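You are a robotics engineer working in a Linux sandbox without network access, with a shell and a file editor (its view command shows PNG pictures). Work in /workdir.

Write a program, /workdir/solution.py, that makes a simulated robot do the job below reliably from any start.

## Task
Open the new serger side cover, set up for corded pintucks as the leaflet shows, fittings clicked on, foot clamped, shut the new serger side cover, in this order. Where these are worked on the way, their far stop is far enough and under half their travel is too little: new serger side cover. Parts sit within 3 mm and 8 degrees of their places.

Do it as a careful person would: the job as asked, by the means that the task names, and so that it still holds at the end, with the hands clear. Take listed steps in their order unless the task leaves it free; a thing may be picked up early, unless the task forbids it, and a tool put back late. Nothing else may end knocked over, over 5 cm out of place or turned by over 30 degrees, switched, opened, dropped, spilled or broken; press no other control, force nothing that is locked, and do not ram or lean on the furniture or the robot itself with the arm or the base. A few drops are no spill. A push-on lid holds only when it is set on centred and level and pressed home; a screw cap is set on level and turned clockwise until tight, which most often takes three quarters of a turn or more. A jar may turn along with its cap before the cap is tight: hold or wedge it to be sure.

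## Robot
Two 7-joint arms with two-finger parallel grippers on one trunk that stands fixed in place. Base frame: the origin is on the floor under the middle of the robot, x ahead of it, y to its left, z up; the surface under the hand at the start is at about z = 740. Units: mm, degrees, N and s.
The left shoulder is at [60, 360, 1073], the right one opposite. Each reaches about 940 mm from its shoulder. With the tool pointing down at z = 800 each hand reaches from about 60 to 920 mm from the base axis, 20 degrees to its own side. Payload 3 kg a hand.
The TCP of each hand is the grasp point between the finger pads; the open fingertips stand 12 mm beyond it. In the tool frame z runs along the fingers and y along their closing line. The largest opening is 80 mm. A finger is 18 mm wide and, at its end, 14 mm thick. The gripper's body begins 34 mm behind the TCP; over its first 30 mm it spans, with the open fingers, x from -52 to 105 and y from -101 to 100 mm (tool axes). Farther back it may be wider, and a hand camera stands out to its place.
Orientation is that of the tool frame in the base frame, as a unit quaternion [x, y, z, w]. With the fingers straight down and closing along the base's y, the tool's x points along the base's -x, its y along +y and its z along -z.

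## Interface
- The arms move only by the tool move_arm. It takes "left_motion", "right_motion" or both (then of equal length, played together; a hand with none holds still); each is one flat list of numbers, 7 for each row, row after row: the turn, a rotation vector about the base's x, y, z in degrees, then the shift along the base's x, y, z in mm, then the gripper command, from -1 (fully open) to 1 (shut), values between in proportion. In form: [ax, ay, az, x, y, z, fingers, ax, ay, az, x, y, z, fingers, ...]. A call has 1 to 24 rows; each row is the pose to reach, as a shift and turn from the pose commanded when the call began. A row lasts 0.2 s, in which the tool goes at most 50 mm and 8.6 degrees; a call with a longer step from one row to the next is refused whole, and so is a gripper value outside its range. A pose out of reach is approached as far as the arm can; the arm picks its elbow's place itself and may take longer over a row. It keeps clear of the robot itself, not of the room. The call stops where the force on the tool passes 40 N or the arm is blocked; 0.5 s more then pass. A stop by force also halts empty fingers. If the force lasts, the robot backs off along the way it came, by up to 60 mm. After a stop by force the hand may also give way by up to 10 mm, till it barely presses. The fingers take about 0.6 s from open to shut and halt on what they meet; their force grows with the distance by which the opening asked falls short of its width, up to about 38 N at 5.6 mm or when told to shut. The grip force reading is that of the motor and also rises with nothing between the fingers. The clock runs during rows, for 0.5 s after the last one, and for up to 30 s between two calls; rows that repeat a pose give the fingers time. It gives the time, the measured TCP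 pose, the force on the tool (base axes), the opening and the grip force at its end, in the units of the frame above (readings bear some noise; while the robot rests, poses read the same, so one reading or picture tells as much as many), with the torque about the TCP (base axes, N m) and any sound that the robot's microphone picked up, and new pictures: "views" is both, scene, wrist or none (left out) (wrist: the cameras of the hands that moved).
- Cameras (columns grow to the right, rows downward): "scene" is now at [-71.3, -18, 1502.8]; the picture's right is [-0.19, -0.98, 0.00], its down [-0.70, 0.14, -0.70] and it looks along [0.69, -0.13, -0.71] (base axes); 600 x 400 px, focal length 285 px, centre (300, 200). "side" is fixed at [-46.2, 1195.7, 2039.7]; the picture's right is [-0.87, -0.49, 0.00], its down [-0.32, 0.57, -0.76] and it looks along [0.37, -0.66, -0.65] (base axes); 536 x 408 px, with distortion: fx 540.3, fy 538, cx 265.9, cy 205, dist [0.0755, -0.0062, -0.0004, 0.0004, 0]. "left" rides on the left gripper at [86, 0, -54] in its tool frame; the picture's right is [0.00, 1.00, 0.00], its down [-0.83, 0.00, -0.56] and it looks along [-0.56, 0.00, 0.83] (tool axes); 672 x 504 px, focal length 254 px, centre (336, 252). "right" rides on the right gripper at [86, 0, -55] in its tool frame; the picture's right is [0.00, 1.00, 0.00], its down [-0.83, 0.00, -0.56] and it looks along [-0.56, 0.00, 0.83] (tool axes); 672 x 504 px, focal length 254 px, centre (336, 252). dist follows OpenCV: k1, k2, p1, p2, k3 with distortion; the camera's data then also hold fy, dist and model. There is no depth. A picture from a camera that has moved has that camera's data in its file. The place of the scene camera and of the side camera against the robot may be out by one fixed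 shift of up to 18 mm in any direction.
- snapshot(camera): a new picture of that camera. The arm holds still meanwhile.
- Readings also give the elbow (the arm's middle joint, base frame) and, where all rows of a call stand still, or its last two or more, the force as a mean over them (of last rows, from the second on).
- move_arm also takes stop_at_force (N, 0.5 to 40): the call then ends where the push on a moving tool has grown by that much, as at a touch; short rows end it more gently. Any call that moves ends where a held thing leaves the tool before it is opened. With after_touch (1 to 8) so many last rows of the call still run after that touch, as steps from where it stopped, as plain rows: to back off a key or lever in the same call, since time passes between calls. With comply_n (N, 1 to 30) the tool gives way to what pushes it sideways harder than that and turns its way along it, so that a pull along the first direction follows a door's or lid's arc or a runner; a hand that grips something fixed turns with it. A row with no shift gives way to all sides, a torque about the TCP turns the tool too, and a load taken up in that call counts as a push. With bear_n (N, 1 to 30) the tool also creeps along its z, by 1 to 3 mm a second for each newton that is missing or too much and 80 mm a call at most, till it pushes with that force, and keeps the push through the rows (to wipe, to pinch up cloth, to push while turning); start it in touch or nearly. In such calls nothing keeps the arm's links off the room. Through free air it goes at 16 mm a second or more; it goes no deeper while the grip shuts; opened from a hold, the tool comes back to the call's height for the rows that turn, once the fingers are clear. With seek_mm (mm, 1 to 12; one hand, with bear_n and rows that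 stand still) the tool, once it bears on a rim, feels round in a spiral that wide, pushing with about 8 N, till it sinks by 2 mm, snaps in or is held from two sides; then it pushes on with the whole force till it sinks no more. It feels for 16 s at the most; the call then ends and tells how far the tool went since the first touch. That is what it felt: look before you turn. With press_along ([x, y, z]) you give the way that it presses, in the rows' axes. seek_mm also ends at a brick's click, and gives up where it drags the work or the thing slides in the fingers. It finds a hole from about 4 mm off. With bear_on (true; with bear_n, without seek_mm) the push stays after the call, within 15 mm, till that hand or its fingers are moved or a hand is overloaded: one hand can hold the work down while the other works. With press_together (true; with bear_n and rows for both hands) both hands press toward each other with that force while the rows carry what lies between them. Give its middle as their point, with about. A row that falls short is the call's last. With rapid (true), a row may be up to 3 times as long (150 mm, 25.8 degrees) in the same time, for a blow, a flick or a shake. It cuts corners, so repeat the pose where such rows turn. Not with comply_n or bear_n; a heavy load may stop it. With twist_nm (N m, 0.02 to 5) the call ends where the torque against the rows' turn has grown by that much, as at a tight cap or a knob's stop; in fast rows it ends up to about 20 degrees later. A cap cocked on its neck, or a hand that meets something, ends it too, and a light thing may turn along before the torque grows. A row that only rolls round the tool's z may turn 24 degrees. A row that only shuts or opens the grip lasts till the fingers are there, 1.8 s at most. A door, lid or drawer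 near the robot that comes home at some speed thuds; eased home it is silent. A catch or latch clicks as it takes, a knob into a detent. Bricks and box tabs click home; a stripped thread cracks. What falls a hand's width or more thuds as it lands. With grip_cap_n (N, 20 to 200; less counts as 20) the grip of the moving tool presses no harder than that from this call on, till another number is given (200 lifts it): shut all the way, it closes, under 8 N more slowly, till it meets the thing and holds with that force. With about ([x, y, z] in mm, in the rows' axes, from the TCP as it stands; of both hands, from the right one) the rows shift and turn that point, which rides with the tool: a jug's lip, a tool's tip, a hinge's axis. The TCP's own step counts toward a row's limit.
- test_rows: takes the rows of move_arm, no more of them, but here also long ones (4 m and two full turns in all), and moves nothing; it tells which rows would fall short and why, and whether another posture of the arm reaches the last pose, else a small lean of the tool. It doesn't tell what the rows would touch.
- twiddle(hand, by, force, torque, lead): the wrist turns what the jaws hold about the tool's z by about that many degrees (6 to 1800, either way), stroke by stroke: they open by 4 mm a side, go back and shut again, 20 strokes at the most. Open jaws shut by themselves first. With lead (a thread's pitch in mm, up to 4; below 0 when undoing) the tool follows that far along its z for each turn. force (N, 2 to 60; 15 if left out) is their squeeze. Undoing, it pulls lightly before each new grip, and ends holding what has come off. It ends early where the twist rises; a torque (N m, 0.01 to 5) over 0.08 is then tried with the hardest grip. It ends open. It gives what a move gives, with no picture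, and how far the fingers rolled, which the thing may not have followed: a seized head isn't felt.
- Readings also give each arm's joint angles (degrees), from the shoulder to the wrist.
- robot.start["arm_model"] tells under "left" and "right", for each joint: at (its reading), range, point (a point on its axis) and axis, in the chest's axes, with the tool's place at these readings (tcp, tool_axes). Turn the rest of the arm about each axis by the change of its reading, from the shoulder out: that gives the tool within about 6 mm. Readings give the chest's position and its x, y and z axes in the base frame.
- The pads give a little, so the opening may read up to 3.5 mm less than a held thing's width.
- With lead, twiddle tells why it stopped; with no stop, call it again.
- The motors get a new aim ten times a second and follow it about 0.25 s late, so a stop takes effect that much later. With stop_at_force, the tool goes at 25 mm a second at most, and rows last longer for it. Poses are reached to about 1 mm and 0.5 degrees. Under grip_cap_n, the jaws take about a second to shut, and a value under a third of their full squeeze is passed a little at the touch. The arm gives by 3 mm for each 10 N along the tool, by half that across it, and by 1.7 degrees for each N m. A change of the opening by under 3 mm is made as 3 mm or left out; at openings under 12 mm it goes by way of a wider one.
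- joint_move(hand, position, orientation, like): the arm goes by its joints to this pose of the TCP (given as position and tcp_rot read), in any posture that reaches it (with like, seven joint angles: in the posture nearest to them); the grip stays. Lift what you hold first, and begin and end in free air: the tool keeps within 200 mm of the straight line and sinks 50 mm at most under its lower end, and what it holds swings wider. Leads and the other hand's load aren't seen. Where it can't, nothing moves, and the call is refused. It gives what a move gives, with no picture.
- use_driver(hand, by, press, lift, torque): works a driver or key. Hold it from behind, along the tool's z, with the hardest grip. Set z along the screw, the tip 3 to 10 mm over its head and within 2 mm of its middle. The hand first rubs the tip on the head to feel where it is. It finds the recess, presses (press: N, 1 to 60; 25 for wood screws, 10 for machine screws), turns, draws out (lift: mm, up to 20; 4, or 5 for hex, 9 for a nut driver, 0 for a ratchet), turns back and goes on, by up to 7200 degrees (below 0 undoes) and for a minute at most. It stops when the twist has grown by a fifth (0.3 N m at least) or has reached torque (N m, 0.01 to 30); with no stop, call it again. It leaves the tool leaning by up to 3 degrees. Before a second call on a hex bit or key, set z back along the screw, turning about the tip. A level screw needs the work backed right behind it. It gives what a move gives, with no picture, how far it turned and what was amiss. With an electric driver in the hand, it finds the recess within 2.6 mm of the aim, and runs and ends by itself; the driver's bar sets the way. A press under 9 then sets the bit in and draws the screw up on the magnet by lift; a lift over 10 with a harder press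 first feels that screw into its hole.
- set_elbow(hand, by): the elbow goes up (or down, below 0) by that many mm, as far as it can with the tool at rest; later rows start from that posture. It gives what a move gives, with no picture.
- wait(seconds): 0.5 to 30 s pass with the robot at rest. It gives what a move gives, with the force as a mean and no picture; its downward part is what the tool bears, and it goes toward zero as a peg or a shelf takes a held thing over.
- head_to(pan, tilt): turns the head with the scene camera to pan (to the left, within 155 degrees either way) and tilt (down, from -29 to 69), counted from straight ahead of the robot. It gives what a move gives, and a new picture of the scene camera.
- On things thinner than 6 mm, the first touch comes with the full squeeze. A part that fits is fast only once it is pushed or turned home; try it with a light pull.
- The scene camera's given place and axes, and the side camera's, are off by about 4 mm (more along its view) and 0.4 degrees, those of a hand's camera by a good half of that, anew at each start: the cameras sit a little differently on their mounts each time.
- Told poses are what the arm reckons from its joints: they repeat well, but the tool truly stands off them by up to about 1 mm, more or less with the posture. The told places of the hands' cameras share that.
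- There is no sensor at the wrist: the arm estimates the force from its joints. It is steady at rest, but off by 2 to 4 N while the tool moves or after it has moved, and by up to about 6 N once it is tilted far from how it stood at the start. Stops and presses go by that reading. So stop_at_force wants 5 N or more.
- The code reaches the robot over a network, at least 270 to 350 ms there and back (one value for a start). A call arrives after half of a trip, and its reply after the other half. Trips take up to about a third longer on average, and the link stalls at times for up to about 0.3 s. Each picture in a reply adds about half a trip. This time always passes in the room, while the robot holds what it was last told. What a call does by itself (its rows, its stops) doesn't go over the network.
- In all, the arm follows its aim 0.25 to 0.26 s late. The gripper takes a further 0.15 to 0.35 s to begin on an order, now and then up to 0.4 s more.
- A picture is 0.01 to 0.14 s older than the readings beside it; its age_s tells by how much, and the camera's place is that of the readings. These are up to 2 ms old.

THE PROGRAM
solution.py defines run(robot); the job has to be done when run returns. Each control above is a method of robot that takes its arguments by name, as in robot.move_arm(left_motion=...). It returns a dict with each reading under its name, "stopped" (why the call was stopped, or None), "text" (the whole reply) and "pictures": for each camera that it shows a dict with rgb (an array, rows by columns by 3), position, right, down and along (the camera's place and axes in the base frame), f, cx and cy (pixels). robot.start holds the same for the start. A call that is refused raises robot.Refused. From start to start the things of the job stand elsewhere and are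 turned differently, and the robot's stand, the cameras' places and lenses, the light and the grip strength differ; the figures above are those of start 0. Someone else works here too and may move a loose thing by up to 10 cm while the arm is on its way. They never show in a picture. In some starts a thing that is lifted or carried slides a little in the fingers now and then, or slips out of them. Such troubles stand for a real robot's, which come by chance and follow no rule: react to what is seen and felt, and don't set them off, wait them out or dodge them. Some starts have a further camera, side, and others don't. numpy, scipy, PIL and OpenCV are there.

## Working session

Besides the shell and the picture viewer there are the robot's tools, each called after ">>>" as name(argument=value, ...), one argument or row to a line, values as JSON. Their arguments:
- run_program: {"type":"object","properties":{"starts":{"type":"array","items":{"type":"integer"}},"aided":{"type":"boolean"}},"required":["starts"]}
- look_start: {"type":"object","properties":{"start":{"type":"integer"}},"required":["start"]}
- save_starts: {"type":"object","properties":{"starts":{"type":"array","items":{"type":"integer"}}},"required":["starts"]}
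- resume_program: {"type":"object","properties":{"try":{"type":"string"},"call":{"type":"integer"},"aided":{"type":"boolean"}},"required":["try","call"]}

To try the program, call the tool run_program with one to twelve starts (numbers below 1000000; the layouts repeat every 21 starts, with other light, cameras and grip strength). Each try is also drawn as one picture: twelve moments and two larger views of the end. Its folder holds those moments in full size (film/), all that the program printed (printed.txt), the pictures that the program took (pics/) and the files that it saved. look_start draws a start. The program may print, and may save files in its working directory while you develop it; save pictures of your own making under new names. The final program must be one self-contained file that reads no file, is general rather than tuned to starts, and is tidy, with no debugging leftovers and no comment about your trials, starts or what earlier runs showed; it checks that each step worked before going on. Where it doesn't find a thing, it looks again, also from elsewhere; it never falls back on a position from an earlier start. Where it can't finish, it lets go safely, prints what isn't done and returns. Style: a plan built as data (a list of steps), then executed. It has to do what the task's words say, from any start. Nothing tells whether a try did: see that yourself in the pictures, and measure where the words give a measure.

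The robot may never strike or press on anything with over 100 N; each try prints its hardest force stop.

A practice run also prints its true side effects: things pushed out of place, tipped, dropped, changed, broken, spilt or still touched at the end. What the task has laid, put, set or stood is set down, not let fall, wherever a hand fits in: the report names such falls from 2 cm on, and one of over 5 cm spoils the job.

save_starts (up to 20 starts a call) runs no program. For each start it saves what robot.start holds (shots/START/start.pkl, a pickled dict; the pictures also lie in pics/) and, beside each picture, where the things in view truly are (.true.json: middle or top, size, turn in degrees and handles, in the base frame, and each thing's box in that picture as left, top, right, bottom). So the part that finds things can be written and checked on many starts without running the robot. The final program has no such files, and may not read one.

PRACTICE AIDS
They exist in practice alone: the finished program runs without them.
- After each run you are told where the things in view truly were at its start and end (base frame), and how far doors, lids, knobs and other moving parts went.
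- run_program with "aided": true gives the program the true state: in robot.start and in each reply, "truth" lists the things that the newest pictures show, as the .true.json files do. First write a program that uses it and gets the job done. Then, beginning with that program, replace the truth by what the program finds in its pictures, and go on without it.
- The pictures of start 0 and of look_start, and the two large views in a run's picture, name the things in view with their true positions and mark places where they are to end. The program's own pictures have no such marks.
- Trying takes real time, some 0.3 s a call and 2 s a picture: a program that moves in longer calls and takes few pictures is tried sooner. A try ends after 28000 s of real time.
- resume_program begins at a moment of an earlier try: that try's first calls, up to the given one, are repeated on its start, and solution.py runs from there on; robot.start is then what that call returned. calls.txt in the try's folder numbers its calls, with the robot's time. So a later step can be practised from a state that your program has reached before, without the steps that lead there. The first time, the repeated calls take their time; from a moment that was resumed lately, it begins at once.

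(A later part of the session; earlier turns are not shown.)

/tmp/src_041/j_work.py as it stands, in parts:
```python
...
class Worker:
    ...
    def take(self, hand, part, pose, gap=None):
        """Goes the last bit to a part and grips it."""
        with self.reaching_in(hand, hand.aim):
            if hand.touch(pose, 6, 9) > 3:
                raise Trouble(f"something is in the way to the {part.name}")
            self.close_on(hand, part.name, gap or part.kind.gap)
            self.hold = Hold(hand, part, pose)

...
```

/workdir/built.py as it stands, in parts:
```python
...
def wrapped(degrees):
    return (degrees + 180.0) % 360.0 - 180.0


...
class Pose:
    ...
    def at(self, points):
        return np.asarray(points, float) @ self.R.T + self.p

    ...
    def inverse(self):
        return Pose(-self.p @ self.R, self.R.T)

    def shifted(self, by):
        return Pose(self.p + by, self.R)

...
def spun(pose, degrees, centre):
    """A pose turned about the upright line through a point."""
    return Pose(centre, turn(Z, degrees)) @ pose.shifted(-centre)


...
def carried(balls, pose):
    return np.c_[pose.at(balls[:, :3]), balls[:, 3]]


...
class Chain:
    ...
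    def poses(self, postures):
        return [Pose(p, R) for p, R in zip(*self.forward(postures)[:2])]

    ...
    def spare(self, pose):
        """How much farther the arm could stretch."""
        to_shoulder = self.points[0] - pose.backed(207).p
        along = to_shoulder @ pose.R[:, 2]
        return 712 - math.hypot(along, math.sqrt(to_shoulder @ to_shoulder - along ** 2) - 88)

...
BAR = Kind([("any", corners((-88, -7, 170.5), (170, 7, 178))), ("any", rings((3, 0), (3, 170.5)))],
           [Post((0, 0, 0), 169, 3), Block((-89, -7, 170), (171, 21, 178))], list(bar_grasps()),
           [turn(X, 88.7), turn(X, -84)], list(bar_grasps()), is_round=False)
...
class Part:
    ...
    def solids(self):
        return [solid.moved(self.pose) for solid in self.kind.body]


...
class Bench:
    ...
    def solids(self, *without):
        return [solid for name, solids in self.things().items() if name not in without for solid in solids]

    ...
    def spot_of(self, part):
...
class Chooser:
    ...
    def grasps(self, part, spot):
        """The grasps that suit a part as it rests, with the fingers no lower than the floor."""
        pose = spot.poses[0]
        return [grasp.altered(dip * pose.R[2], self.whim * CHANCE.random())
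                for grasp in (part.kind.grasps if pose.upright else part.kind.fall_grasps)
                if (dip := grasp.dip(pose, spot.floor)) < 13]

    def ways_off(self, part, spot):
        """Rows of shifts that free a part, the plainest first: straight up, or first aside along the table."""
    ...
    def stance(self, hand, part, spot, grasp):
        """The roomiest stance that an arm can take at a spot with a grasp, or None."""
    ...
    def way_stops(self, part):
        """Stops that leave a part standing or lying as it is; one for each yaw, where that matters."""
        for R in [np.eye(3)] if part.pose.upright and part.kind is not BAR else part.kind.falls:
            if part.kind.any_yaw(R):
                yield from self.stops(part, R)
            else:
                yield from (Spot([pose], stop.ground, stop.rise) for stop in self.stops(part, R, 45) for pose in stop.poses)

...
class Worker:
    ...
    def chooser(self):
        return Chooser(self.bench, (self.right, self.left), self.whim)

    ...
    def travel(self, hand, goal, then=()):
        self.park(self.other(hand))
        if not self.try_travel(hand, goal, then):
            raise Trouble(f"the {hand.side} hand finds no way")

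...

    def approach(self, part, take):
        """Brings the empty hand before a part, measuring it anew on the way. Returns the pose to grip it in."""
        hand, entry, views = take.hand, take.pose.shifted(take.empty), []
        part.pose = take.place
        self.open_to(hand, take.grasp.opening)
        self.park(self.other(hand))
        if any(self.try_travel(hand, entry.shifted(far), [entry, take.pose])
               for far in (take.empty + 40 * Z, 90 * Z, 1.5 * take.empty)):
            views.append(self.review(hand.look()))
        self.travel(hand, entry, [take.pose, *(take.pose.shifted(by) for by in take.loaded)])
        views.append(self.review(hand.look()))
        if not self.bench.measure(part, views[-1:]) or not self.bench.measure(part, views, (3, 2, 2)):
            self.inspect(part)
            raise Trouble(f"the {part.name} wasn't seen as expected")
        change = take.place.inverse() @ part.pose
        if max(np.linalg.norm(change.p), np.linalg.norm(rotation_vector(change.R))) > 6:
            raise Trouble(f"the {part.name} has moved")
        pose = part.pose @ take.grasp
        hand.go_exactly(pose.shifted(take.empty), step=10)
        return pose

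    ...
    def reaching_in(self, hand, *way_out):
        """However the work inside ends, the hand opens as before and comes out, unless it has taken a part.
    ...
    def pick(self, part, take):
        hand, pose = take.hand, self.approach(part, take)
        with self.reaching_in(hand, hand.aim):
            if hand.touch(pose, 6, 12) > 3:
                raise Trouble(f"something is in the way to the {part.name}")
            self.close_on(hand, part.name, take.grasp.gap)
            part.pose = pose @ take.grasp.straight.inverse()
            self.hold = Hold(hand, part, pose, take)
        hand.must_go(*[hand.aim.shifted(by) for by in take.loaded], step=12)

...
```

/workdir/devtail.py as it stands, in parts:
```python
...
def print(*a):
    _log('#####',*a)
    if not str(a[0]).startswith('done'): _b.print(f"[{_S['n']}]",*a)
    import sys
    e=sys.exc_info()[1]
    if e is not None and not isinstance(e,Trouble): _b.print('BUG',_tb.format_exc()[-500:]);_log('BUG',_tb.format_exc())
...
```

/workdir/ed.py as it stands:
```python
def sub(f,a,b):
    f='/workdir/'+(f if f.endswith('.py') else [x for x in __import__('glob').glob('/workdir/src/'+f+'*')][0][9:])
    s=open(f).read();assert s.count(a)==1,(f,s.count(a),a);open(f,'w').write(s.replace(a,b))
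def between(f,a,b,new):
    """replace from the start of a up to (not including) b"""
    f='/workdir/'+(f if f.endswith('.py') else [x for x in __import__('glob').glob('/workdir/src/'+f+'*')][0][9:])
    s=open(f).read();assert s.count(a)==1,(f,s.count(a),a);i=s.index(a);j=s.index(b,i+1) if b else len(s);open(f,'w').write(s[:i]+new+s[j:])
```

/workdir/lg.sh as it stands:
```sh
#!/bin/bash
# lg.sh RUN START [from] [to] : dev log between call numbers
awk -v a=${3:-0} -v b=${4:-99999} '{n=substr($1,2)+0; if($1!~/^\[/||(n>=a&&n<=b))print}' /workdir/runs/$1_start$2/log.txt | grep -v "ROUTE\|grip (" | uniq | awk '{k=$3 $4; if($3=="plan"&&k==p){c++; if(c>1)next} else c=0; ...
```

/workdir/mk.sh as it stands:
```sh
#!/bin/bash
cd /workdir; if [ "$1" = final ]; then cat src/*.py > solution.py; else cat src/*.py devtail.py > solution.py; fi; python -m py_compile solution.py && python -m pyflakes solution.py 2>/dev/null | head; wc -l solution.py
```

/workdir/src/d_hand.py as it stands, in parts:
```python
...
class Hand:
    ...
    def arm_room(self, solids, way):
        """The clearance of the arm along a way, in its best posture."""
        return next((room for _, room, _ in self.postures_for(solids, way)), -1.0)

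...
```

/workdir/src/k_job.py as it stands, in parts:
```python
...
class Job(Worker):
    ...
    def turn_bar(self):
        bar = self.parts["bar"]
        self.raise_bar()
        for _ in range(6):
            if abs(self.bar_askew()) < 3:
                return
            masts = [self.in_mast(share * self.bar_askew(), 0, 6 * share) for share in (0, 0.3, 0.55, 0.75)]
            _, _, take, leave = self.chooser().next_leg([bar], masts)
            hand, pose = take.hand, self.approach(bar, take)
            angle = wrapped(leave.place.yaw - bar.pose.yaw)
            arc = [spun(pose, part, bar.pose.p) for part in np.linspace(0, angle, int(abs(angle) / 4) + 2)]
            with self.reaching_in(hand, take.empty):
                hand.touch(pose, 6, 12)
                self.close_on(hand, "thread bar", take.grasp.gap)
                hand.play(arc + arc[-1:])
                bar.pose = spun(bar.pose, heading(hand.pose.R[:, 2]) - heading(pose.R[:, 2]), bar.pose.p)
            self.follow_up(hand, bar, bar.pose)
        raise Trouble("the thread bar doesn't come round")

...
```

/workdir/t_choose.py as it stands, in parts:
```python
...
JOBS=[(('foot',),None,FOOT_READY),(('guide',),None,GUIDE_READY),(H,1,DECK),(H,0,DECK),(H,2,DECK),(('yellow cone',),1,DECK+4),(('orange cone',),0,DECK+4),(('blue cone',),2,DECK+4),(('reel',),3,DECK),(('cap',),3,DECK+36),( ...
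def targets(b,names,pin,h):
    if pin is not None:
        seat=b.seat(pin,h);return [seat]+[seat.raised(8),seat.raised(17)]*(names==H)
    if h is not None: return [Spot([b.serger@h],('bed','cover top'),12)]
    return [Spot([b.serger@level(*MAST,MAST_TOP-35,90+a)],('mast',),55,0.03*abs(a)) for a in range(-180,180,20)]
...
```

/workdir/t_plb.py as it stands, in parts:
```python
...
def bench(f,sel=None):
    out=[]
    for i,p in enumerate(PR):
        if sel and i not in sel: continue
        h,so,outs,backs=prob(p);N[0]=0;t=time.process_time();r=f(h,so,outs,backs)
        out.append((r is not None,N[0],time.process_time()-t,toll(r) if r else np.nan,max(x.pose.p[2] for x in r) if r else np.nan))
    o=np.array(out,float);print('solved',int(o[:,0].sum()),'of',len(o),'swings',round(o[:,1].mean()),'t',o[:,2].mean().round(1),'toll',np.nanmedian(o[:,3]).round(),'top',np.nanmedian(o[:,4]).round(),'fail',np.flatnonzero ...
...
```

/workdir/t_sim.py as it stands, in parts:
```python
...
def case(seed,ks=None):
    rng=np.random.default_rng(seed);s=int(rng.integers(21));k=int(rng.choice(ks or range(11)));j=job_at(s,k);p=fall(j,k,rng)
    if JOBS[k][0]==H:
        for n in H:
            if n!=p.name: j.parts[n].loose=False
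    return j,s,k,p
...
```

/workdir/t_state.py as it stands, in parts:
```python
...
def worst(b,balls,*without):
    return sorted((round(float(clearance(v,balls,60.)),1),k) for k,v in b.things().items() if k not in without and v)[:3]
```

```bash
cd /workdir && for f in runs/03[3-9]*/log.txt runs/04*/log.txt; do grep -H "slipped out of the fingers$" $f | grep trouble | sed 's/\/log.txt//; s/runs\///; s/##### trouble: //; s/: what was.*//' ; done | cut -c1-110; ./lg.sh 046 0 760 800 | head -30
```

```text
038_start3:[359 t764] stand the thread bar in the mast: the bar has slipped out of the fingers
041_start10:[244 t496] put a cone holder on the left pin
041_start10:[308 t619] put a cone holder on the right pin: the holder 3 has slipped out of the fingers
041_start14:[325 t668] put the blue cone on the right pin: the blue cone has slipped out of the fingers
041_start16:[323 t682] put a cone holder on the right pin: the holder 3 has slipped out of the fingers
041_start16:[407 t846] put the orange cone on the left pin: the orange cone has slipped out of the fingers
044_start14:[312 t651] put the yellow cone on the middle pin
044_start16:[325 t659] put the orange cone on the left pin
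045_start26:[330 t692] put the blue cone on the right pin
045_start38:[213 t461] put a cone holder on the middle pin
046_start0:[471 t1112] put the blue cone on the right pin
046_start0:[645 t1506] click the cap on over the reel
046_start15:[463 t1022] put the blue cone on the right pin
046_start15:[657 t1453] click the cap on over the reel
[762 t1739]   call move_arm right [54.6, -341.4, 1003.7] F [-3.9, -0.3, 19.6] gap 19.0 ['heard: snap']  
[763 t1740]   press True [54.6, -341.4, 1003.7]
[766 t1745]   look right [54.8, -341.0, 1058.3] az -75 tilt -50 gap 31.2
[766 t1745]   measure follow_up cap True [54.7, -339.3, 985.0] yaw -95.0 lean 0 by [-0.1, 0.5, 0.0] [1.0]
[766 t1745] ##### done: click the cap on over the reel
[766 t1745]   move bar right tilt -90 90 az -79 50 room 12 12 [0.0, 0.0, 75.0] mast [98.0, -278.8, 1109.0] yaw 30.0 lean 0 offset 0.0 [0.0, 0.0, 0.0] 0s
[771 t1754]   look right [-18.4, -468.6, 965.6] az -73 tilt -35 gap 25.8
[773 t1757]   look right [28.4, -440.2, 925.5] az -73 tilt -35 gap 25.8
[773 t1757]   measure approach bar True [136.0, -427.5, 750.0] yaw -18.4 lean 0 by [0.5, 1.1, -0.1] [0.7]
[773 t1757]   measure approach bar True [135.8, -427.4, 750.0] yaw -18.2 lean 0 by [-0.2, 0.1, -0.0] [0.77, 0.7]
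[775 t1762]   touch short 0.6 [75.0, -410.1, 924.4]
[776 t1763]   HOLD bar 7.6
[778 t1768]   carried 14 top 1222
[778 t1768] DROPPED bar [77.5, -405.2, 1222.6]
[779 t1770]   call move_arm right [77.7, -405.3, 1221.9] F [-1.8, -1.0, 0.6] gap 69.9 ['heard: thud, thud']  
[781 t1774] ##### trouble: stand the thread bar in the mast: let go
[785 t1781]   look left [5.8, 274.8, 1219.6] az -10 tilt 8 gap 80.2
[788 t1786]   look left [-122.6, 66.3, 1199.8] az 15 tilt 22 gap 80.2
[791 t1792]   look left [150.6, 115.4, 1220.0] az 20 tilt -20 gap 80.2
[794 t1797]   look left [222.8, 312.7, 1199.7] az -60 tilt 10 gap 80.2
[796 t1800]   look left [231.2, 160.8, 1200.2] az -105 tilt -8 gap 80.2
```

```bash
cd /workdir && export OMP_NUM_THREADS=1 && (timeout 570 python t_sim.py 'range(100,112)' 10 > /tmp/o0 2>&1 &  timeout 570 python t_sim.py 'range(112,124)' 10 > /tmp/o1 2>&1; wait); cat /tmp/o0 /tmp/o1 | cut -c1-200
```

```text
FAIL 100 s16 bar [279, -391, 752] L84 {no hand can bring the bar to its p} 0s
FAIL 101 s6 bar [218, -403, 745] L89 {no hand can bring the bar to its p} 0s
FAIL 102 s9 bar [357, -453, 745] L89 {no hand can bring the bar to its p} 0s
FAIL 103 s11 bar [97, -436, 745] L89 {no hand can bring the bar to its p} 0s
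ok   104 s14 bar [228, -529, 752] L84 R31>-90 R-90 REACH R-90 REACH R-90 4s
ok   105 s5 bar [116, -412, 752] L84 R12>-90 R-90 REACH R-90 REACH R-90 REACH R-90 REACH R-90 REACH R-90 REACH {the thread bar doesn't come round} R-90 7s
FAIL 106 s11 bar [100, -415, 752] L84 {no hand can bring the bar to its p} 0s
FAIL 107 s2 bar [93, -370, 745] L89 {no hand can bring the bar to its p} 0s
FAIL 108 s0 bar [212, -362, 752] L84 {no hand can bring the bar to its p} 0s
FAIL 109 s11 bar [264, -451, 745] L89 {no hand can bring the bar to its p} 0s
FAIL 110 s12 bar [228, -483, 745] L89 {no hand can bring the bar to its p} 0s
ok   111 s9 bar [123, -448, 745] L89 R-1>-90 1s
FAIL 112 s4 bar [303, -336, 745] L89 {no hand can bring the bar to its p} 0s
ok   113 s6 bar [54, -476, 745] L89 R-1>-90(9,12) 2s
ok   114 s3 bar [79, -364, 752] L84 R21>90(12s,12) R-90 REACH R-90 REACH R-90 REACH R-90 REACH R-90 REACH R-90 REACH {the thread bar doesn't come round} R-90 4s
FAIL 115 s13 bar [54, -378, 745] L89 {no hand can bring the bar to its p} 0s
FAIL 116 s4 bar [196, -272, 745] L89 {no hand can bring the bar to its p} 0s
FAIL 117 s2 bar [127, -467, 745] L89 {no hand can bring the bar to its p} 0s
FAIL 118 s8 bar [333, -476, 752] L84 {no hand can bring the bar to its p} 0s
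FAIL 119 s8 bar [334, -532, 745] L89 {no hand can bring the bar to its p} 0s
FAIL 120 s6 bar [170, -474, 752] L84 {no hand can bring the bar to its p} 0s
FAIL 121 s5 bar [194, -440, 745] L89 {no hand can bring the bar to its p} 0s
ok   122 s18 bar [183, -493, 752] L84 R31>-90 R-90 REACH R-90 REACH R-90 4s
ok   123 s0 bar [221, -495, 752] L84 R31>-90(4,12) R-90 REACH R-90 REACH R-90 REACH R-90 REACH R-90 REACH R-90 REACH {the thread bar doesn't come round} R-90(6,6) 3s
```

```bash
cd /workdir && export OMP_NUM_THREADS=1 && cat > /tmp/e.py <<'E'
import sys;sys.path.insert(0,'/workdir')
from ed import *
sub('j_','''    def approach(self, part, take):
        """Brings the empty hand before a part, measuring it anew on the way. Returns the pose to grip it in."""''','''    def approach(self, part, take, onward):
        """Brings the empty hand before a part, measuring it anew on the way. Returns the pose to grip it in.

        The arm takes a posture in which it can go on through the onward poses.
        """''')
sub('j_','''        self.travel(hand, entry, [take.pose, *(take.pose.shifted(by) for by in take.loaded)])''','''        self.travel(hand, entry, [take.pose, *onward])''')
sub('j_','''        hand, pose = take.hand, self.approach(part, take)
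''','''        hand, pose = take.hand, self.approach(part, take, [take.pose.shifted(by) for by in take.loaded])
''')
between('k_','            hand, pose = take.hand, self.approach(bar, take)','            with self.reaching_in(hand, take.empty):','''            hand, angle = take.hand, wrapped(leave.place.yaw - bar.pose.yaw)
            arc = [spun(take.pose, part, bar.pose.p) for part in np.linspace(0, angle, int(abs(angle) / 4) + 2)]
            while len(arc) > 3 and hand.arm_room(self.bench.solids(), arc) < 0:
                del arc[-2:]
            pose = self.approach(bar, take, arc)
            arc = [pose @ take.pose.inverse() @ turned for turned in arc]
''')
E
python /tmp/e.py; sed -n '/def turn_bar/,/def click_bar/p' src/k_job.py;  python t_sim.py '[104,105,114,122,123]' 10
```

```text
    def turn_bar(self):
        bar = self.parts["bar"]
        self.raise_bar()
        for _ in range(6):
            if abs(self.bar_askew()) < 3:
                return
            masts = [self.in_mast(share * self.bar_askew(), 0, 6 * share) for share in (0, 0.3, 0.55, 0.75)]
            _, _, take, leave = self.chooser().next_leg([bar], masts)
            hand, angle = take.hand, wrapped(leave.place.yaw - bar.pose.yaw)
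            arc = [spun(take.pose, part, bar.pose.p) for part in np.linspace(0, angle, int(abs(angle) / 4) + 2)]
            while len(arc) > 3 and hand.arm_room(self.bench.solids(), arc) < 0:
                del arc[-2:]
            pose = self.approach(bar, take, arc)
            arc = [pose @ take.pose.inverse() @ turned for turned in arc]
            with self.reaching_in(hand, take.empty):
                hand.touch(pose, 6, 12)
                self.close_on(hand, "thread bar", take.grasp.gap)
                hand.play(arc + arc[-1:])
                bar.pose = spun(bar.pose, heading(hand.pose.R[:, 2]) - heading(pose.R[:, 2]), bar.pose.p)
            self.follow_up(hand, bar, bar.pose)
        raise Trouble("the thread bar doesn't come round")

    def click_bar(self):
ok   104 s14 bar [228, -529, 752] L84 R31>-90 R-90 3s
ok   105 s5 bar [116, -412, 752] L84 R12>-90 R-90 9s
ok   114 s3 bar [79, -364, 752] L84 R21>90(12s,12) R-90 3s
ok   122 s18 bar [183, -493, 752] L84 R31>-90 R-90 3s
ok   123 s0 bar [221, -495, 752] L84 R31>-90(4,12) R-90 2s
```

```bash
cd /workdir && export OMP_NUM_THREADS=1 && cat > t_tmp.py <<'E'
from t_sim import *
for seed in [100,101,102,103,106,107,108,109,110,112,115,116,117,118,119,120,121]:
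    j,s,k,p=case(seed,[10]);c=j.chooser();b=j.bench;src=b.spot_of(p);G=c.grasps(p,src)
    T=targets(b,*JOBS[10])
    h=j.right
    reach=[g for g in G if h.chain.spare(p.pose@g)>2]
    takes=[g for g in reach if c.stance(h,p,src,g)]
    leaves=[g for g in G if any(c.stance(h,p,t,g) for t in T[::3])]
    ends=p.pose.at([(-88,0,174),(170,0,174),(0,0,0)])
    print(seed,s,'base',ends[:,:2].round().astype(int).tolist(),'G',len(G),'reach',len(reach),'takes',len(takes),'leaves',len(leaves),'ways',len(c.ways_off(p,src)),worst(b,carried(BAR.balls,p.pose),'bar','table')[:2],'stops',len(list(c.way_stops(p))),flush=True)
E
python t_tmp.py
```

```text
100 16 base [[800, -12], [1018, -149], [782, -205]] G 96 reach 11 takes 0 leaves 55 ways 31 [(33.5, 'stand'), (60.0, 'bed')] stops 12
101 6 base [[943, -202], [708, -309], [934, -397]] G 96 reach 52 takes 0 leaves 55 ways 17 [(8.6, 'pillar'), (18.0, 'handwheel')] stops 16
102 9 base [[966, -282], [1161, -113], [919, -93]] G 96 reach 0 takes 0 leaves 55 ways 37 [(46.0, 'stand'), (60.0, 'bed')] stops 12
103 11 base [[876, -206], [620, -237], [810, -389]] G 96 reach 57 takes 0 leaves 55 ways 7 [(12.9, 'pillar'), (21.8, 'handwheel')] stops 16
106 11 base [[605, -246], [849, -163], [743, -381]] G 96 reach 37 takes 0 leaves 55 ways 16 [(13.1, 'pillar'), (18.1, 'handwheel')] stops 16
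107 2 base [[860, -328], [874, -71], [691, -231]] G 96 reach 0 takes 0 leaves 55 ways 16 [(18.2, 'stand'), (31.7, 'pillar')] stops 16
108 0 base [[792, -51], [995, -211], [754, -241]] G 96 reach 15 takes 0 leaves 55 ways 11 [(6.9, 'stand'), (22.2, 'pillar')] stops 14
109 11 base [[1047, -174], [789, -180], [963, -350]] G 96 reach 38 takes 0 leaves 55 ways 27 [(17.9, 'pillar'), (28.8, 'stand')] stops 16
110 12 base [[944, -476], [920, -219], [763, -404]] G 96 reach 0 takes 0 leaves 55 ways 27 [(13.4, 'stand'), (60.0, 'bed')] stops 10
112 4 base [[962, -316], [943, -59], [782, -242]] G 96 reach 0 takes 0 leaves 55 ways 23 [(26.0, 'clutter'), (30.0, 'stand')] stops 16
115 13 base [[821, -319], [930, -85], [700, -166]] G 96 reach 17 takes 0 leaves 55 ways 24 [(27.5, 'stand'), (35.3, 'pillar')] stops 16
116 4 base [[900, -164], [679, -31], [734, -268]] G 96 reach 45 takes 0 leaves 55 ways 19 [(24.7, 'pillar'), (52.3, 'bed')] stops 16
117 2 base [[977, -359], [874, -122], [782, -347]] G 96 reach 0 takes 0 leaves 55 ways 25 [(28.2, 'stand'), (37.7, 'pillar')] stops 16
118 8 base [[1097, -198], [897, -361], [919, -120]] G 96 reach 0 takes 0 leaves 55 ways 16 [(12.3, 'stand'), (42.7, 'clutter')] stops 14
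119 8 base [[1040, -132], [810, -249], [1040, -327]] G 96 reach 34 takes 0 leaves 55 ways 18 [(3.2, 'clutter'), (20.0, 'stand')] stops 14
120 6 base [[974, -342], [854, -571], [780, -340]] G 96 reach 0 takes 0 leaves 55 ways 28 [(21.9, 'stand'), (60.0, 'bed')] stops 16
121 5 base [[954, -246], [758, -77], [774, -320]] G 96 reach 31 takes 0 leaves 55 ways 32 [(29.5, 'pillar'), (31.4, 'stand')] stops 12
```

```bash
cd /workdir && export OMP_NUM_THREADS=1 && ./mk.sh && rm -rf /tmp/src_047 && cp -r src /tmp/src_047 && (nohup nice -n 15 python t_sim.py 'range(200,320)' 2,3,4,5,6,7,8,9 > /tmp/mc_round.txt 2>&1 &)
```

```text
2516 solution.py
```

>>> run_program(
  starts=[42,43,44,48,49,50,51,52,53,54,56,60],
)

```text
start 42: the program ran to its end; ended at 1100 s after 527 calls; force stops 1, the hardest at 40 N; side effects: none; picture: runs/047_start42/film.png
truly, at the start (base frame, mm): new serger side cover middle [479.0, 31.0, 809.0], turned to -0.0 degrees (shut 0.0, open 55.0); corded tuck foot middle [593.0, 250.0, 764.0], turned -81.0 degrees; cone holder middle [605.0, -250.0, 762.0], turned -110.0 degrees; serger cone middle [760.0, -444.0, 796.0], turned -95.0 degrees; cone holder middle [587.0, -406.0, 762.0], turned -95.0 degrees; serger cone middle [675.0, -543.0, 796.0], turned -88.0 degrees; cone holder middle [547.0, -521.0, 762.0], turned -95.0 degrees; serger cone middle [663.0, -399.0, 796.0], turned -106.0 degrees; cord reel middle [394.0, -301.0, 758.0], turned -106.0 degrees; pintuck guide middle [605.0, 200.0, 763.0], turned -81.0 degrees; reel cap middle [512.0, -310.0, 746.0], turned -103.0 degrees; thread bar middle [830.0, -279.0, 840.0], turned -177.0 degrees; new serger hem selector middle [571.0, -182.0, 964.0], slid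 to -0.0 (shut 0.0, open 14.0); new serger stitch length dial middle [622.0, -233.0, 962.0], turned to 90.0 degrees (shut 0.0, open 180.0); new serger speed slider middle [526.0, -50.0, 959.0], slid to 0.0 (shut 0.0, open 20.0); new serger presser foot lever middle [491.0, 98.0, 912.0], turned to 0.0 degrees (shut 0.0, open 50.0)
truly, at the end (base frame, mm): new serger side cover middle [479.0, 31.0, 809.0], turned to 0.1 degrees (shut 0.0, open 55.0); corded tuck foot middle [514.0, -6.0, 859.0], turned -68.0 degrees; cone holder middle [771.0, -194.0, 971.0], turned -85.0 degrees; serger cone middle [725.0, -55.0, 1009.0], turned -74.0 degrees; cone holder middle [750.0, -121.0, 971.0], turned 103.0 degrees; serger cone middle [750.0, -122.0, 1009.0], turned -65.0 degrees; cone holder middle [725.0, -53.0, 971.0], turned 108.0 degrees; serger cone middle [771.0, -196.0, 1009.0], turned -65.0 degrees; cord reel middle [685.0, -231.0, 967.0], turned 93.0 degrees; pintuck guide middle [470.0, -18.0, 856.0], turned -70.0 degrees; reel cap middle [685.0, -230.0, 991.0], turned -74.0 degrees; thread bar middle [686.0, -122.0, 1198.0], turned -70.0 degrees; new serger stitch length dial middle [622.0, -233.0, 962.0], turned to 90.0 degrees (shut 0.0, open 180.0); new serger hem selector middle [571.0, -182.0, 964.0], slid to -0.0 (shut 0.0, open 14.0)
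truly, parts that move: new serger side cover turns from 0 (shut) to 55 (open) degrees: -0 at the start, -0 to 55 on the way, 0.1 at the end; new serger hem selector slides from 0 (shut) to 14 (open) mm: -0 at the start, -0 to -0 on the way, -0 at the end; new serger stitch length dial turns from 0 (shut) to 180 (open) degrees: 90 at the start, 90 to 90 on the way, 90 at the end; new serger speed slider slides from 0 (shut) to 20 (open) mm: 0 at the start, 0 to 0 on the way, 0 at the end; new serger presser foot lever turns from 0 (shut) to 50 (open) degrees: 0 at the start, 0 to 50 on the way, 50 at the end; new serger threading door turns from 0 (shut) to 85 (open) degrees: -0 at the start, -0 to -0 on the way, -0 at the end; new serger needle bar slides from 0 (shut) to 14 (open) mm: -0 at the start, -0 to -0 on the way, -0 at the end; new serger presser bar slides from 0 (shut) to 7 (open) mm: 0 at the start, 0 to 6.5 on the way, 6.5 at the end
[320] trouble: put the orange cone on the left pin: what was gripped has slipped out of the fingers
calls 527 cpu 119

start 43: the program ran to its end; ended at 972 s after 461 calls; force stops 0; side effects: none; picture: runs/047_start43/film.png
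truly, at the start (base frame, mm): new serger side cover middle [479.0, 31.0, 809.0], turned to -0.0 degrees (shut 0.0, open 55.0); corded tuck foot middle [540.0, 351.0, 764.0], turned -122.0 degrees; cone holder middle [505.0, -313.0, 762.0], turned -121.0 degrees; serger cone middle [785.0, -312.0, 796.0], turned -88.0 degrees; cone holder middle [658.0, -373.0, 762.0], turned -93.0 degrees; serger cone middle [746.0, -524.0, 796.0], turned -126.0 degrees; cone holder middle [514.0, -512.0, 762.0], turned -77.0 degrees; serger cone middle [545.0, -224.0, 796.0], turned -102.0 degrees; cord reel middle [395.0, -276.0, 758.0], turned -111.0 degrees; pintuck guide middle [517.0, 305.0, 763.0], turned -122.0 degrees; reel cap middle [591.0, -345.0, 746.0], turned -55.0 degrees; thread bar middle [972.0, -294.0, 840.0], turned -154.0 degrees; new serger stitch length dial middle [622.0, -233.0, 962.0], turned to 90.0 degrees (shut 0.0, open 180.0); new serger hem selector middle [571.0, -182.0, 964.0], slid to -0.0 (shut 0.0, open 14.0); new serger presser foot lever middle [491.0, 98.0, 912.0], turned to 0.0 degrees (shut 0.0, open 50.0); new serger speed slider middle [526.0, -50.0, 959.0], slid to 0.0 (shut 0.0, open 20.0)
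truly, at the end (base frame, mm): new serger side cover middle [479.0, 31.0, 809.0], turned to 0.0 degrees (shut 0.0, open 55.0); corded tuck foot middle [514.0, -7.0, 859.0], turned -71.0 degrees; cone holder middle [725.0, -53.0, 971.0], turned 84.0 degrees; serger cone middle [726.0, -53.0, 1009.0], turned -138.0 degrees; cone holder middle [771.0, -194.0, 971.0], turned -23.0 degrees; serger cone middle [750.0, -121.0, 1009.0], turned -106.0 degrees; cone holder middle [750.0, -121.0, 971.0], turned 128.0 degrees; serger cone middle [771.0, -195.0, 1009.0], turned -77.0 degrees; cord reel middle [686.0, -230.0, 967.0], turned 59.0 degrees; pintuck guide middle [470.0, -18.0, 856.0], turned -70.0 degrees; reel cap middle [686.0, -230.0, 991.0], turned -25.0 degrees; thread bar middle [686.0, -122.0, 1198.0], turned -70.0 degrees; new serger stitch length dial middle [622.0, -233.0, 962.0], turned to 90.0 degrees (shut 0.0, open 180.0); new serger hem selector middle [571.0, -182.0, 964.0], slid to -0.0 (shut 0.0, open 14.0)
truly, parts that move: new serger side cover turns from 0 (shut) to 55 (open) degrees: -0 at the start, -0 to 55 on the way, 0 at the end; new serger stitch length dial turns from 0 (shut) to 180 (open) degrees: 90 at the start, 90 to 90 on the way, 90 at the end; new serger hem selector slides from 0 (shut) to 14 (open) mm: -0 at the start, -0 to -0 on the way, -0 at the end; new serger presser foot lever turns from 0 (shut) to 50 (open) degrees: 0 at the start, 0 to 50 on the way, 50 at the end; new serger speed slider slides from 0 (shut) to 20 (open) mm: 0 at the start, 0 to 0 on the way, 0 at the end; new serger threading door turns from 0 (shut) to 85 (open) degrees: -0 at the start, -0 to -0 on the way, -0 at the end; new serger needle bar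 slides from 0 (shut) to 14 (open) mm: -0 at the start, -0 to -0 on the way, -0 at the end; new serger presser bar slides from 0 (shut) to 7 (open) mm: 0 at the start, 0 to 6.6 on the way, 6.5 at the end
calls 461 cpu 107

start 44: the program ran to its end; ended at 1363 s after 628 calls; force stops 2, the hardest at 50 N; side effects: none; picture: runs/047_start44/film.png
truly, at the start (base frame, mm): new serger side cover middle [529.0, 81.0, 809.0], turned to -0.0 degrees (shut 0.0, open 55.0); corded tuck foot middle [741.0, 295.0, 764.0], turned -105.0 degrees; cone holder middle [636.0, -294.0, 762.0], turned -71.0 degrees; serger cone middle [708.0, -381.0, 796.0], turned -90.0 degrees; cone holder middle [631.0, -380.0, 762.0], turned -81.0 degrees; serger cone middle [715.0, -494.0, 796.0], turned -101.0 degrees; cone holder middle [558.0, -476.0, 762.0], turned -114.0 degrees; serger cone middle [822.0, -223.0, 796.0], turned -102.0 degrees; cord reel middle [536.0, -241.0, 758.0], turned -83.0 degrees; pintuck guide middle [731.0, 245.0, 763.0], turned -105.0 degrees; reel cap middle [440.0, -235.0, 746.0], turned -88.0 degrees; thread bar middle [927.0, -355.0, 840.0], turned -154.0 degrees; new serger hem selector middle [621.0, -132.0, 964.0], slid to -0.0 (shut 0.0, open 14.0); new serger stitch length dial middle [672.0, -183.0, 962.0], turned to 90.0 degrees (shut 0.0, open 180.0); new serger speed slider middle [576.0, 0.0, 959.0], slid to 0.0 (shut 0.0, open 20.0); new serger presser foot lever middle [541.0, 148.0, 912.0], turned to 0.0 degrees (shut 0.0, open 50.0)
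truly, at the end (base frame, mm): new serger side cover middle [511.0, 130.0, 806.0], turned to 55.0 degrees (shut 0.0, open 55.0); corded tuck foot middle [564.0, 43.0, 859.0], turned -71.0 degrees; serger cone middle [776.0, -1.0, 1009.0], turned 122.0 degrees; cone holder middle [800.0, -70.0, 971.0], turned -152.0 degrees; serger cone middle [800.0, -69.0, 1009.0], turned -156.0 degrees; cone holder middle [776.0, -2.0, 971.0], turned 62.0 degrees; serger cone middle [822.0, -143.0, 1009.0], turned -117.0 degrees; cord reel middle [736.0, -179.0, 967.0], turned 83.0 degrees; pintuck guide middle [520.0, 32.0, 856.0], turned -70.0 degrees; reel cap middle [736.0, -180.0, 991.0], turned 4.0 degrees; thread bar middle [705.0, -321.0, 751.0], turned -120.0 degrees; new serger presser foot lever middle [546.0, 150.0, 900.0], turned to 50.0 degrees (shut 0.0, open 50.0)
truly, parts that move: new serger side cover turns from 0 (shut) to 55 (open) degrees: -0 at the start, -0 to 55 on the way, 55 at the end; new serger hem selector slides from 0 (shut) to 14 (open) mm: -0 at the start, -0 to -0 on the way, -0 at the end; new serger stitch length dial turns from 0 (shut) to 180 (open) degrees: 90 at the start, 90 to 90 on the way, 90 at the end; new serger speed slider slides from 0 (shut) to 20 (open) mm: 0 at the start, 0 to 0 on the way, 0 at the end; new serger presser foot lever turns from 0 (shut) to 50 (open) degrees: 0 at the start, 0 to 50 on the way, 50 at the end; new serger threading door turns from 0 (shut) to 85 (open) degrees: -0 at the start, -0 to -0 on the way, -0 at the end; new serger needle bar slides from 0 (shut) to 14 (open) mm: -0 at the start, -0 to -0 on the way, -0 at the end; new serger presser bar slides from 0 (shut) to 7 (open) mm: 0 at the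 start, 0 to 6.6 on the way, 6.5 at the end
[283] trouble: put a cone holder on the right pin: the right hand was stopped: stopped in row 2 (right hand): the force on the tool passed its limit at 50 N (the readings are from after the stop); the commanded pose is now the measured one
[431] trouble: click the cap on over the reel: what was gripped has slipped out of the fingers
[589] trouble: stand the thread bar in the mast: the thread bar doesn't go into the mast
[609] trouble: stand the thread bar in the mast: something is in the way to the bar
[619] trouble: stand the thread bar in the mast: something is in the way to the bar
[626] trouble: stand the thread bar in the mast: the bar has moved
[626] trouble: stand the thread bar in the mast: no hand can bring the bar to its place
[626] trouble: stand the thread bar in the mast: no hand can bring the bar to its place
[626] trouble: stand the thread bar in the mast: no hand can bring the bar to its place
[626] trouble: stand the thread bar in the mast: no hand can bring the bar to its place
[628] not done: stand the thread bar in the mast; turn the bar's long arm to the left; click the bar home; shut the side cover; take the hands clear
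calls 628 cpu 203

start 48: the program ran to its end; ended at 1324 s after 634 calls; force stops 1, the hardest at 40 N; side effects: none; picture: runs/047_start48/film.png
truly, at the start (base frame, mm): new serger side cover middle [479.0, -69.0, 809.0], turned to -0.0 degrees (shut 0.0, open 55.0); corded tuck foot middle [497.0, 116.0, 764.0], turned -94.0 degrees; cone holder middle [528.0, -418.0, 762.0], turned -112.0 degrees; serger cone middle [670.0, -543.0, 796.0], turned -94.0 degrees; cone holder middle [588.0, -512.0, 762.0], turned -108.0 degrees; serger cone middle [795.0, -599.0, 796.0], turned -98.0 degrees; cone holder middle [594.0, -627.0, 762.0], turned -73.0 degrees; serger cone middle [693.0, -384.0, 796.0], turned -57.0 degrees; cord reel middle [530.0, -296.0, 758.0], turned -109.0 degrees; pintuck guide middle [497.0, 64.0, 763.0], turned -94.0 degrees; reel cap middle [609.0, -435.0, 746.0], turned -91.0 degrees; thread bar middle [850.0, -486.0, 840.0], turned 165.0 degrees; new serger speed slider middle [526.0, -150.0, 959.0], slid to 0.0 (shut 0.0, open 20.0); new serger presser foot lever middle [491.0, -2.0, 912.0], turned to 0.0 degrees (shut 0.0, open 50.0); new serger presser bar middle [550.0, -93.0, 898.0], slid to 0.0 (shut 0.0, open 7.0); new serger needle bar middle [515.0, -106.0, 891.0], slid to -0.0 (shut 0.0, open 14.0)
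truly, at the end (base frame, mm): new serger side cover middle [479.0, -69.0, 809.0], turned to 0.0 degrees (shut 0.0, open 55.0); corded tuck foot middle [514.0, -107.0, 859.0], turned -67.0 degrees; cone holder middle [771.0, -294.0, 971.0], turned -37.0 degrees; serger cone middle [724.0, -152.0, 1009.0], turned -96.0 degrees; cone holder middle [725.0, -153.0, 971.0], turned 113.0 degrees; serger cone middle [750.0, -222.0, 1009.0], turned -77.0 degrees; cone holder middle [750.0, -220.0, 971.0], turned 123.0 degrees; serger cone middle [771.0, -294.0, 1009.0], turned -57.0 degrees; cord reel middle [685.0, -329.0, 967.0], turned -49.0 degrees; pintuck guide middle [470.0, -118.0, 856.0], turned -70.0 degrees; reel cap middle [685.0, -330.0, 991.0], turned -61.0 degrees; thread bar middle [687.0, -222.0, 1198.0], turned -71.0 degrees; new serger hem selector middle [571.0, -282.0, 964.0], slid to -0.0 (shut 0.0, open 14.0); new serger stitch length dial middle [622.0, -333.0, 962.0], turned to 90.0 degrees (shut 0.0, open 180.0); new serger speed slider middle [526.0, -150.0, 959.0], slid to 0.0 (shut 0.0, open 20.0)
truly, parts that move: new serger side cover turns from 0 (shut) to 55 (open) degrees: -0 at the start, -0 to 55 on the way, 0 at the end; new serger speed slider slides from 0 (shut) to 20 (open) mm: 0 at the start, 0 to 0 on the way, 0 at the end; new serger presser foot lever turns from 0 (shut) to 50 (open) degrees: 0 at the start, 0 to 50 on the way, 50 at the end; new serger presser bar slides from 0 (shut) to 7 (open) mm: 0 at the start, 0 to 6.6 on the way, 6.5 at the end; new serger needle bar slides from 0 (shut) to 14 (open) mm: -0 at the start, -0 to -0 on the way, -0 at the end; new serger hem selector slides from 0 (shut) to 14 (open) mm: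 -0 at the start, -0 to -0 on the way, -0 at the end; new serger stitch length dial turns from 0 (shut) to 180 (open) degrees: 90 at the start, 90 to 90 on the way, 90 at the end; new serger threading door turns from 0 (shut) to 85 (open) degrees: -0 at the start, -0 to -0 on the way, -0 at the end
[198] trouble: click the guide into its pocket: the right hand was stopped: stopped in row 4 (right hand): the force on the tool passed its limit at 40 N (the readings are from after the stop); the commanded pose is now the measured one
[257] trouble: click the guide into its pocket: the guide has moved
[280] trouble: click the guide into its pocket: the guide has moved
[304] trouble: click the guide into its pocket: the guide has moved
calls 634 cpu 139

start 49: the program ran to its end; ended at 973 s after 394 calls; force stops 1, the hardest at 40 N; side effects: none; picture: runs/047_start49/film.png
truly, at the start (base frame, mm): new serger side cover middle [479.0, 31.0, 809.0], turned to -0.0 degrees (shut 0.0, open 55.0); corded tuck foot middle [566.0, 386.0, 764.0], turned -89.0 degrees; cone holder middle [676.0, -360.0, 762.0], turned -59.0 degrees; serger cone middle [790.0, -412.0, 796.0], turned -62.0 degrees; cone holder middle [591.0, -374.0, 762.0], turned -62.0 degrees; serger cone middle [670.0, -514.0, 796.0], turned -119.0 degrees; cone holder middle [582.0, -512.0, 762.0], turned -110.0 degrees; serger cone middle [563.0, -252.0, 796.0], turned -120.0 degrees; cord reel middle [482.0, -341.0, 758.0], turned -79.0 degrees; pintuck guide middle [571.0, 335.0, 763.0], turned -89.0 degrees; reel cap middle [401.0, -334.0, 746.0], turned -79.0 degrees; thread bar middle [854.0, -284.0, 840.0], turned 176.0 degrees; new serger hem selector middle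 [571.0, -182.0, 964.0], slid to -0.0 (shut 0.0, open 14.0); new serger stitch length dial middle [622.0, -233.0, 962.0], turned to 90.0 degrees (shut 0.0, open 180.0); new serger presser foot lever middle [491.0, 98.0, 912.0], turned to 0.0 degrees (shut 0.0, open 50.0); new serger speed slider middle [526.0, -50.0, 959.0], slid to 0.0 (shut 0.0, open 20.0)
truly, at the end (base frame, mm): new serger side cover middle [479.0, 31.0, 809.0], turned to -0.0 degrees (shut 0.0, open 55.0); corded tuck foot middle [482.0, -19.0, 859.0], turned -70.0 degrees; cone holder middle [676.0, -360.0, 762.0], turned -59.0 degrees; serger cone middle [790.0, -412.0, 796.0], turned -62.0 degrees; cone holder middle [591.0, -374.0, 762.0], turned -62.0 degrees; serger cone middle [670.0, -514.0, 796.0], turned -119.0 degrees; cone holder middle [582.0, -512.0, 762.0], turned -110.0 degrees; serger cone middle [563.0, -252.0, 796.0], turned -120.0 degrees; cord reel middle [482.0, -341.0, 758.0], turned -79.0 degrees; pintuck guide middle [448.0, -161.0, 746.0], turned -11.0 degrees; reel cap middle [401.0, -334.0, 746.0], turned -79.0 degrees; thread bar middle [854.0, -284.0, 840.0], turned 176.0 degrees; new serger stitch length dial middle [622.0, -233.0, 962.0], turned to 90.0 degrees (shut 0.0, open 180.0); new serger hem selector middle [571.0, -182.0, 964.0], slid to -0.0 (shut 0.0, open 14.0); new serger presser foot lever middle [491.0, 98.0, 912.0], turned to 0.0 degrees (shut 0.0, open 50.0)
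truly, parts that move: new serger side cover turns from 0 (shut) to 55 (open) degrees: -0 at the start, -0 to -0 on the way, -0 at the end; new serger hem selector slides from 0 (shut) to 14 (open) mm: -0 at the start, -0 to -0 on the way, -0 at the end; new serger stitch length dial turns from 0 (shut) to 180 (open) degrees: 90 at the start, 90 to 90 on the way, 90 at the end; new serger presser foot lever turns from 0 (shut) to 50 (open) degrees: 0 at the start, 0 to 0 on the way, 0 at the end; new serger speed slider slides from 0 (shut) to 20 (open) mm: 0 at the start, 0 to 0 on the way, 0 at the end; new serger threading door turns from 0 (shut) to 85 (open) degrees: -0 at the start, -0 to -0 on the way, -0 at the end; new serger needle bar slides from 0 (shut) to 14 (open) mm: -0 at the start, -0 to -0 on the way, -0 at the end; new serger presser bar slides from 0 (shut) to 7 (open) mm: 0 at the start, 0 to 0 on the way, 0 at the end
[86] trouble: lay the guide ready on the bed: what was gripped has slipped out of the fingers
[150] trouble: lay the guide ready on the bed: the guide has moved
[164] trouble: lay the guide ready on the bed: the guide has moved
[179] trouble: lay the guide ready on the bed: the guide has moved
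[266] trouble: lay the guide ready on the bed: the right hand finds no way
[316] trouble: lay the guide ready on the bed: what was gripped has slipped out of the fingers
[377] trouble: lay the guide ready on the bed: no hand can bring the guide to its place
[391] trouble: lay the guide ready on the bed: no hand can bring the guide to its place
[394] not done: lay the guide ready on the bed; open the side cover; slide the foot under the presser bar; clamp the foot with the lever; try the foot with a light pull; click the guide into its pocket; put a cone holder on the middle pin; put a cone holder on the left pin; put a cone holder on the right pin; put the yellow cone on the middle pin; put the orange cone on the left pin; put the blue cone on the right pin; put the cord reel on the front pin; click the cap on over the reel; stand the thread bar in the mast; turn the bar's long arm to the left; click the bar home; shut the side cover; take the hands clear
calls 394 cpu 301

start 50: the program ran to its end; ended at 960 s after 467 calls; force stops 0; side effects: none; picture: runs/047_start50/film.png
truly, at the start (base frame, mm): new serger side cover middle [429.0, 81.0, 809.0], turned to -0.0 degrees (shut 0.0, open 55.0); corded tuck foot middle [547.0, 354.0, 764.0], turned -54.0 degrees; cone holder middle [483.0, -253.0, 762.0], turned -81.0 degrees; serger cone middle [715.0, -273.0, 796.0], turned -107.0 degrees; cone holder middle [582.0, -369.0, 762.0], turned -78.0 degrees; serger cone middle [683.0, -437.0, 796.0], turned -125.0 degrees; cone holder middle [574.0, -490.0, 762.0], turned -100.0 degrees; serger cone middle [618.0, -278.0, 796.0], turned -65.0 degrees; cord reel middle [483.0, -172.0, 758.0], turned -74.0 degrees; pintuck guide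 middle [580.0, 315.0, 763.0], turned -54.0 degrees; reel cap middle [340.0, -354.0, 746.0], turned -93.0 degrees; thread bar middle [934.0, -252.0, 840.0], turned -154.0 degrees; new serger stitch length dial middle [572.0, -183.0, 962.0], turned to 90.0 degrees (shut 0.0, open 180.0); new serger hem selector middle [521.0, -132.0, 964.0], slid to -0.0 (shut 0.0, open 14.0); new serger speed slider middle [476.0, 0.0, 959.0], slid to 0.0 (shut 0.0, open 20.0); new serger presser foot lever middle [441.0, 148.0, 912.0], turned to 0.0 degrees (shut 0.0, open 50.0)
truly, at the end (base frame, mm): new serger side cover middle [429.0, 81.0, 809.0], turned to 0.0 degrees (shut 0.0, open 55.0); corded tuck foot middle [463.0, 44.0, 859.0], turned -69.0 degrees; cone holder middle [675.0, -3.0, 971.0], turned 124.0 degrees; serger cone middle [674.0, -4.0, 1009.0], turned -167.0 degrees; cone holder middle [721.0, -144.0, 971.0], turned 12.0 degrees; serger cone middle [699.0, -72.0, 1009.0], turned -105.0 degrees; cone holder middle [699.0, -70.0, 971.0], turned 85.0 degrees; serger cone middle [720.0, -145.0, 1009.0], turned -30.0 degrees; cord reel middle [635.0, -180.0, 967.0], turned -4.0 degrees; pintuck guide middle [420.0, 32.0, 856.0], turned -71.0 degrees; reel cap middle [635.0, -180.0, 991.0], turned -50.0 degrees; thread bar middle [636.0, -72.0, 1198.0], turned -70.0 degrees; new serger presser foot lever middle [446.0, 150.0, 900.0], turned to 50.0 degrees (shut 0.0, open 50.0); new serger stitch length dial middle [572.0, -183.0, 962.0], turned to 90.0 degrees (shut 0.0, open 180.0); new serger hem selector middle [521.0, -132.0, 964.0], slid to -0.0 (shut 0.0, open 14.0)
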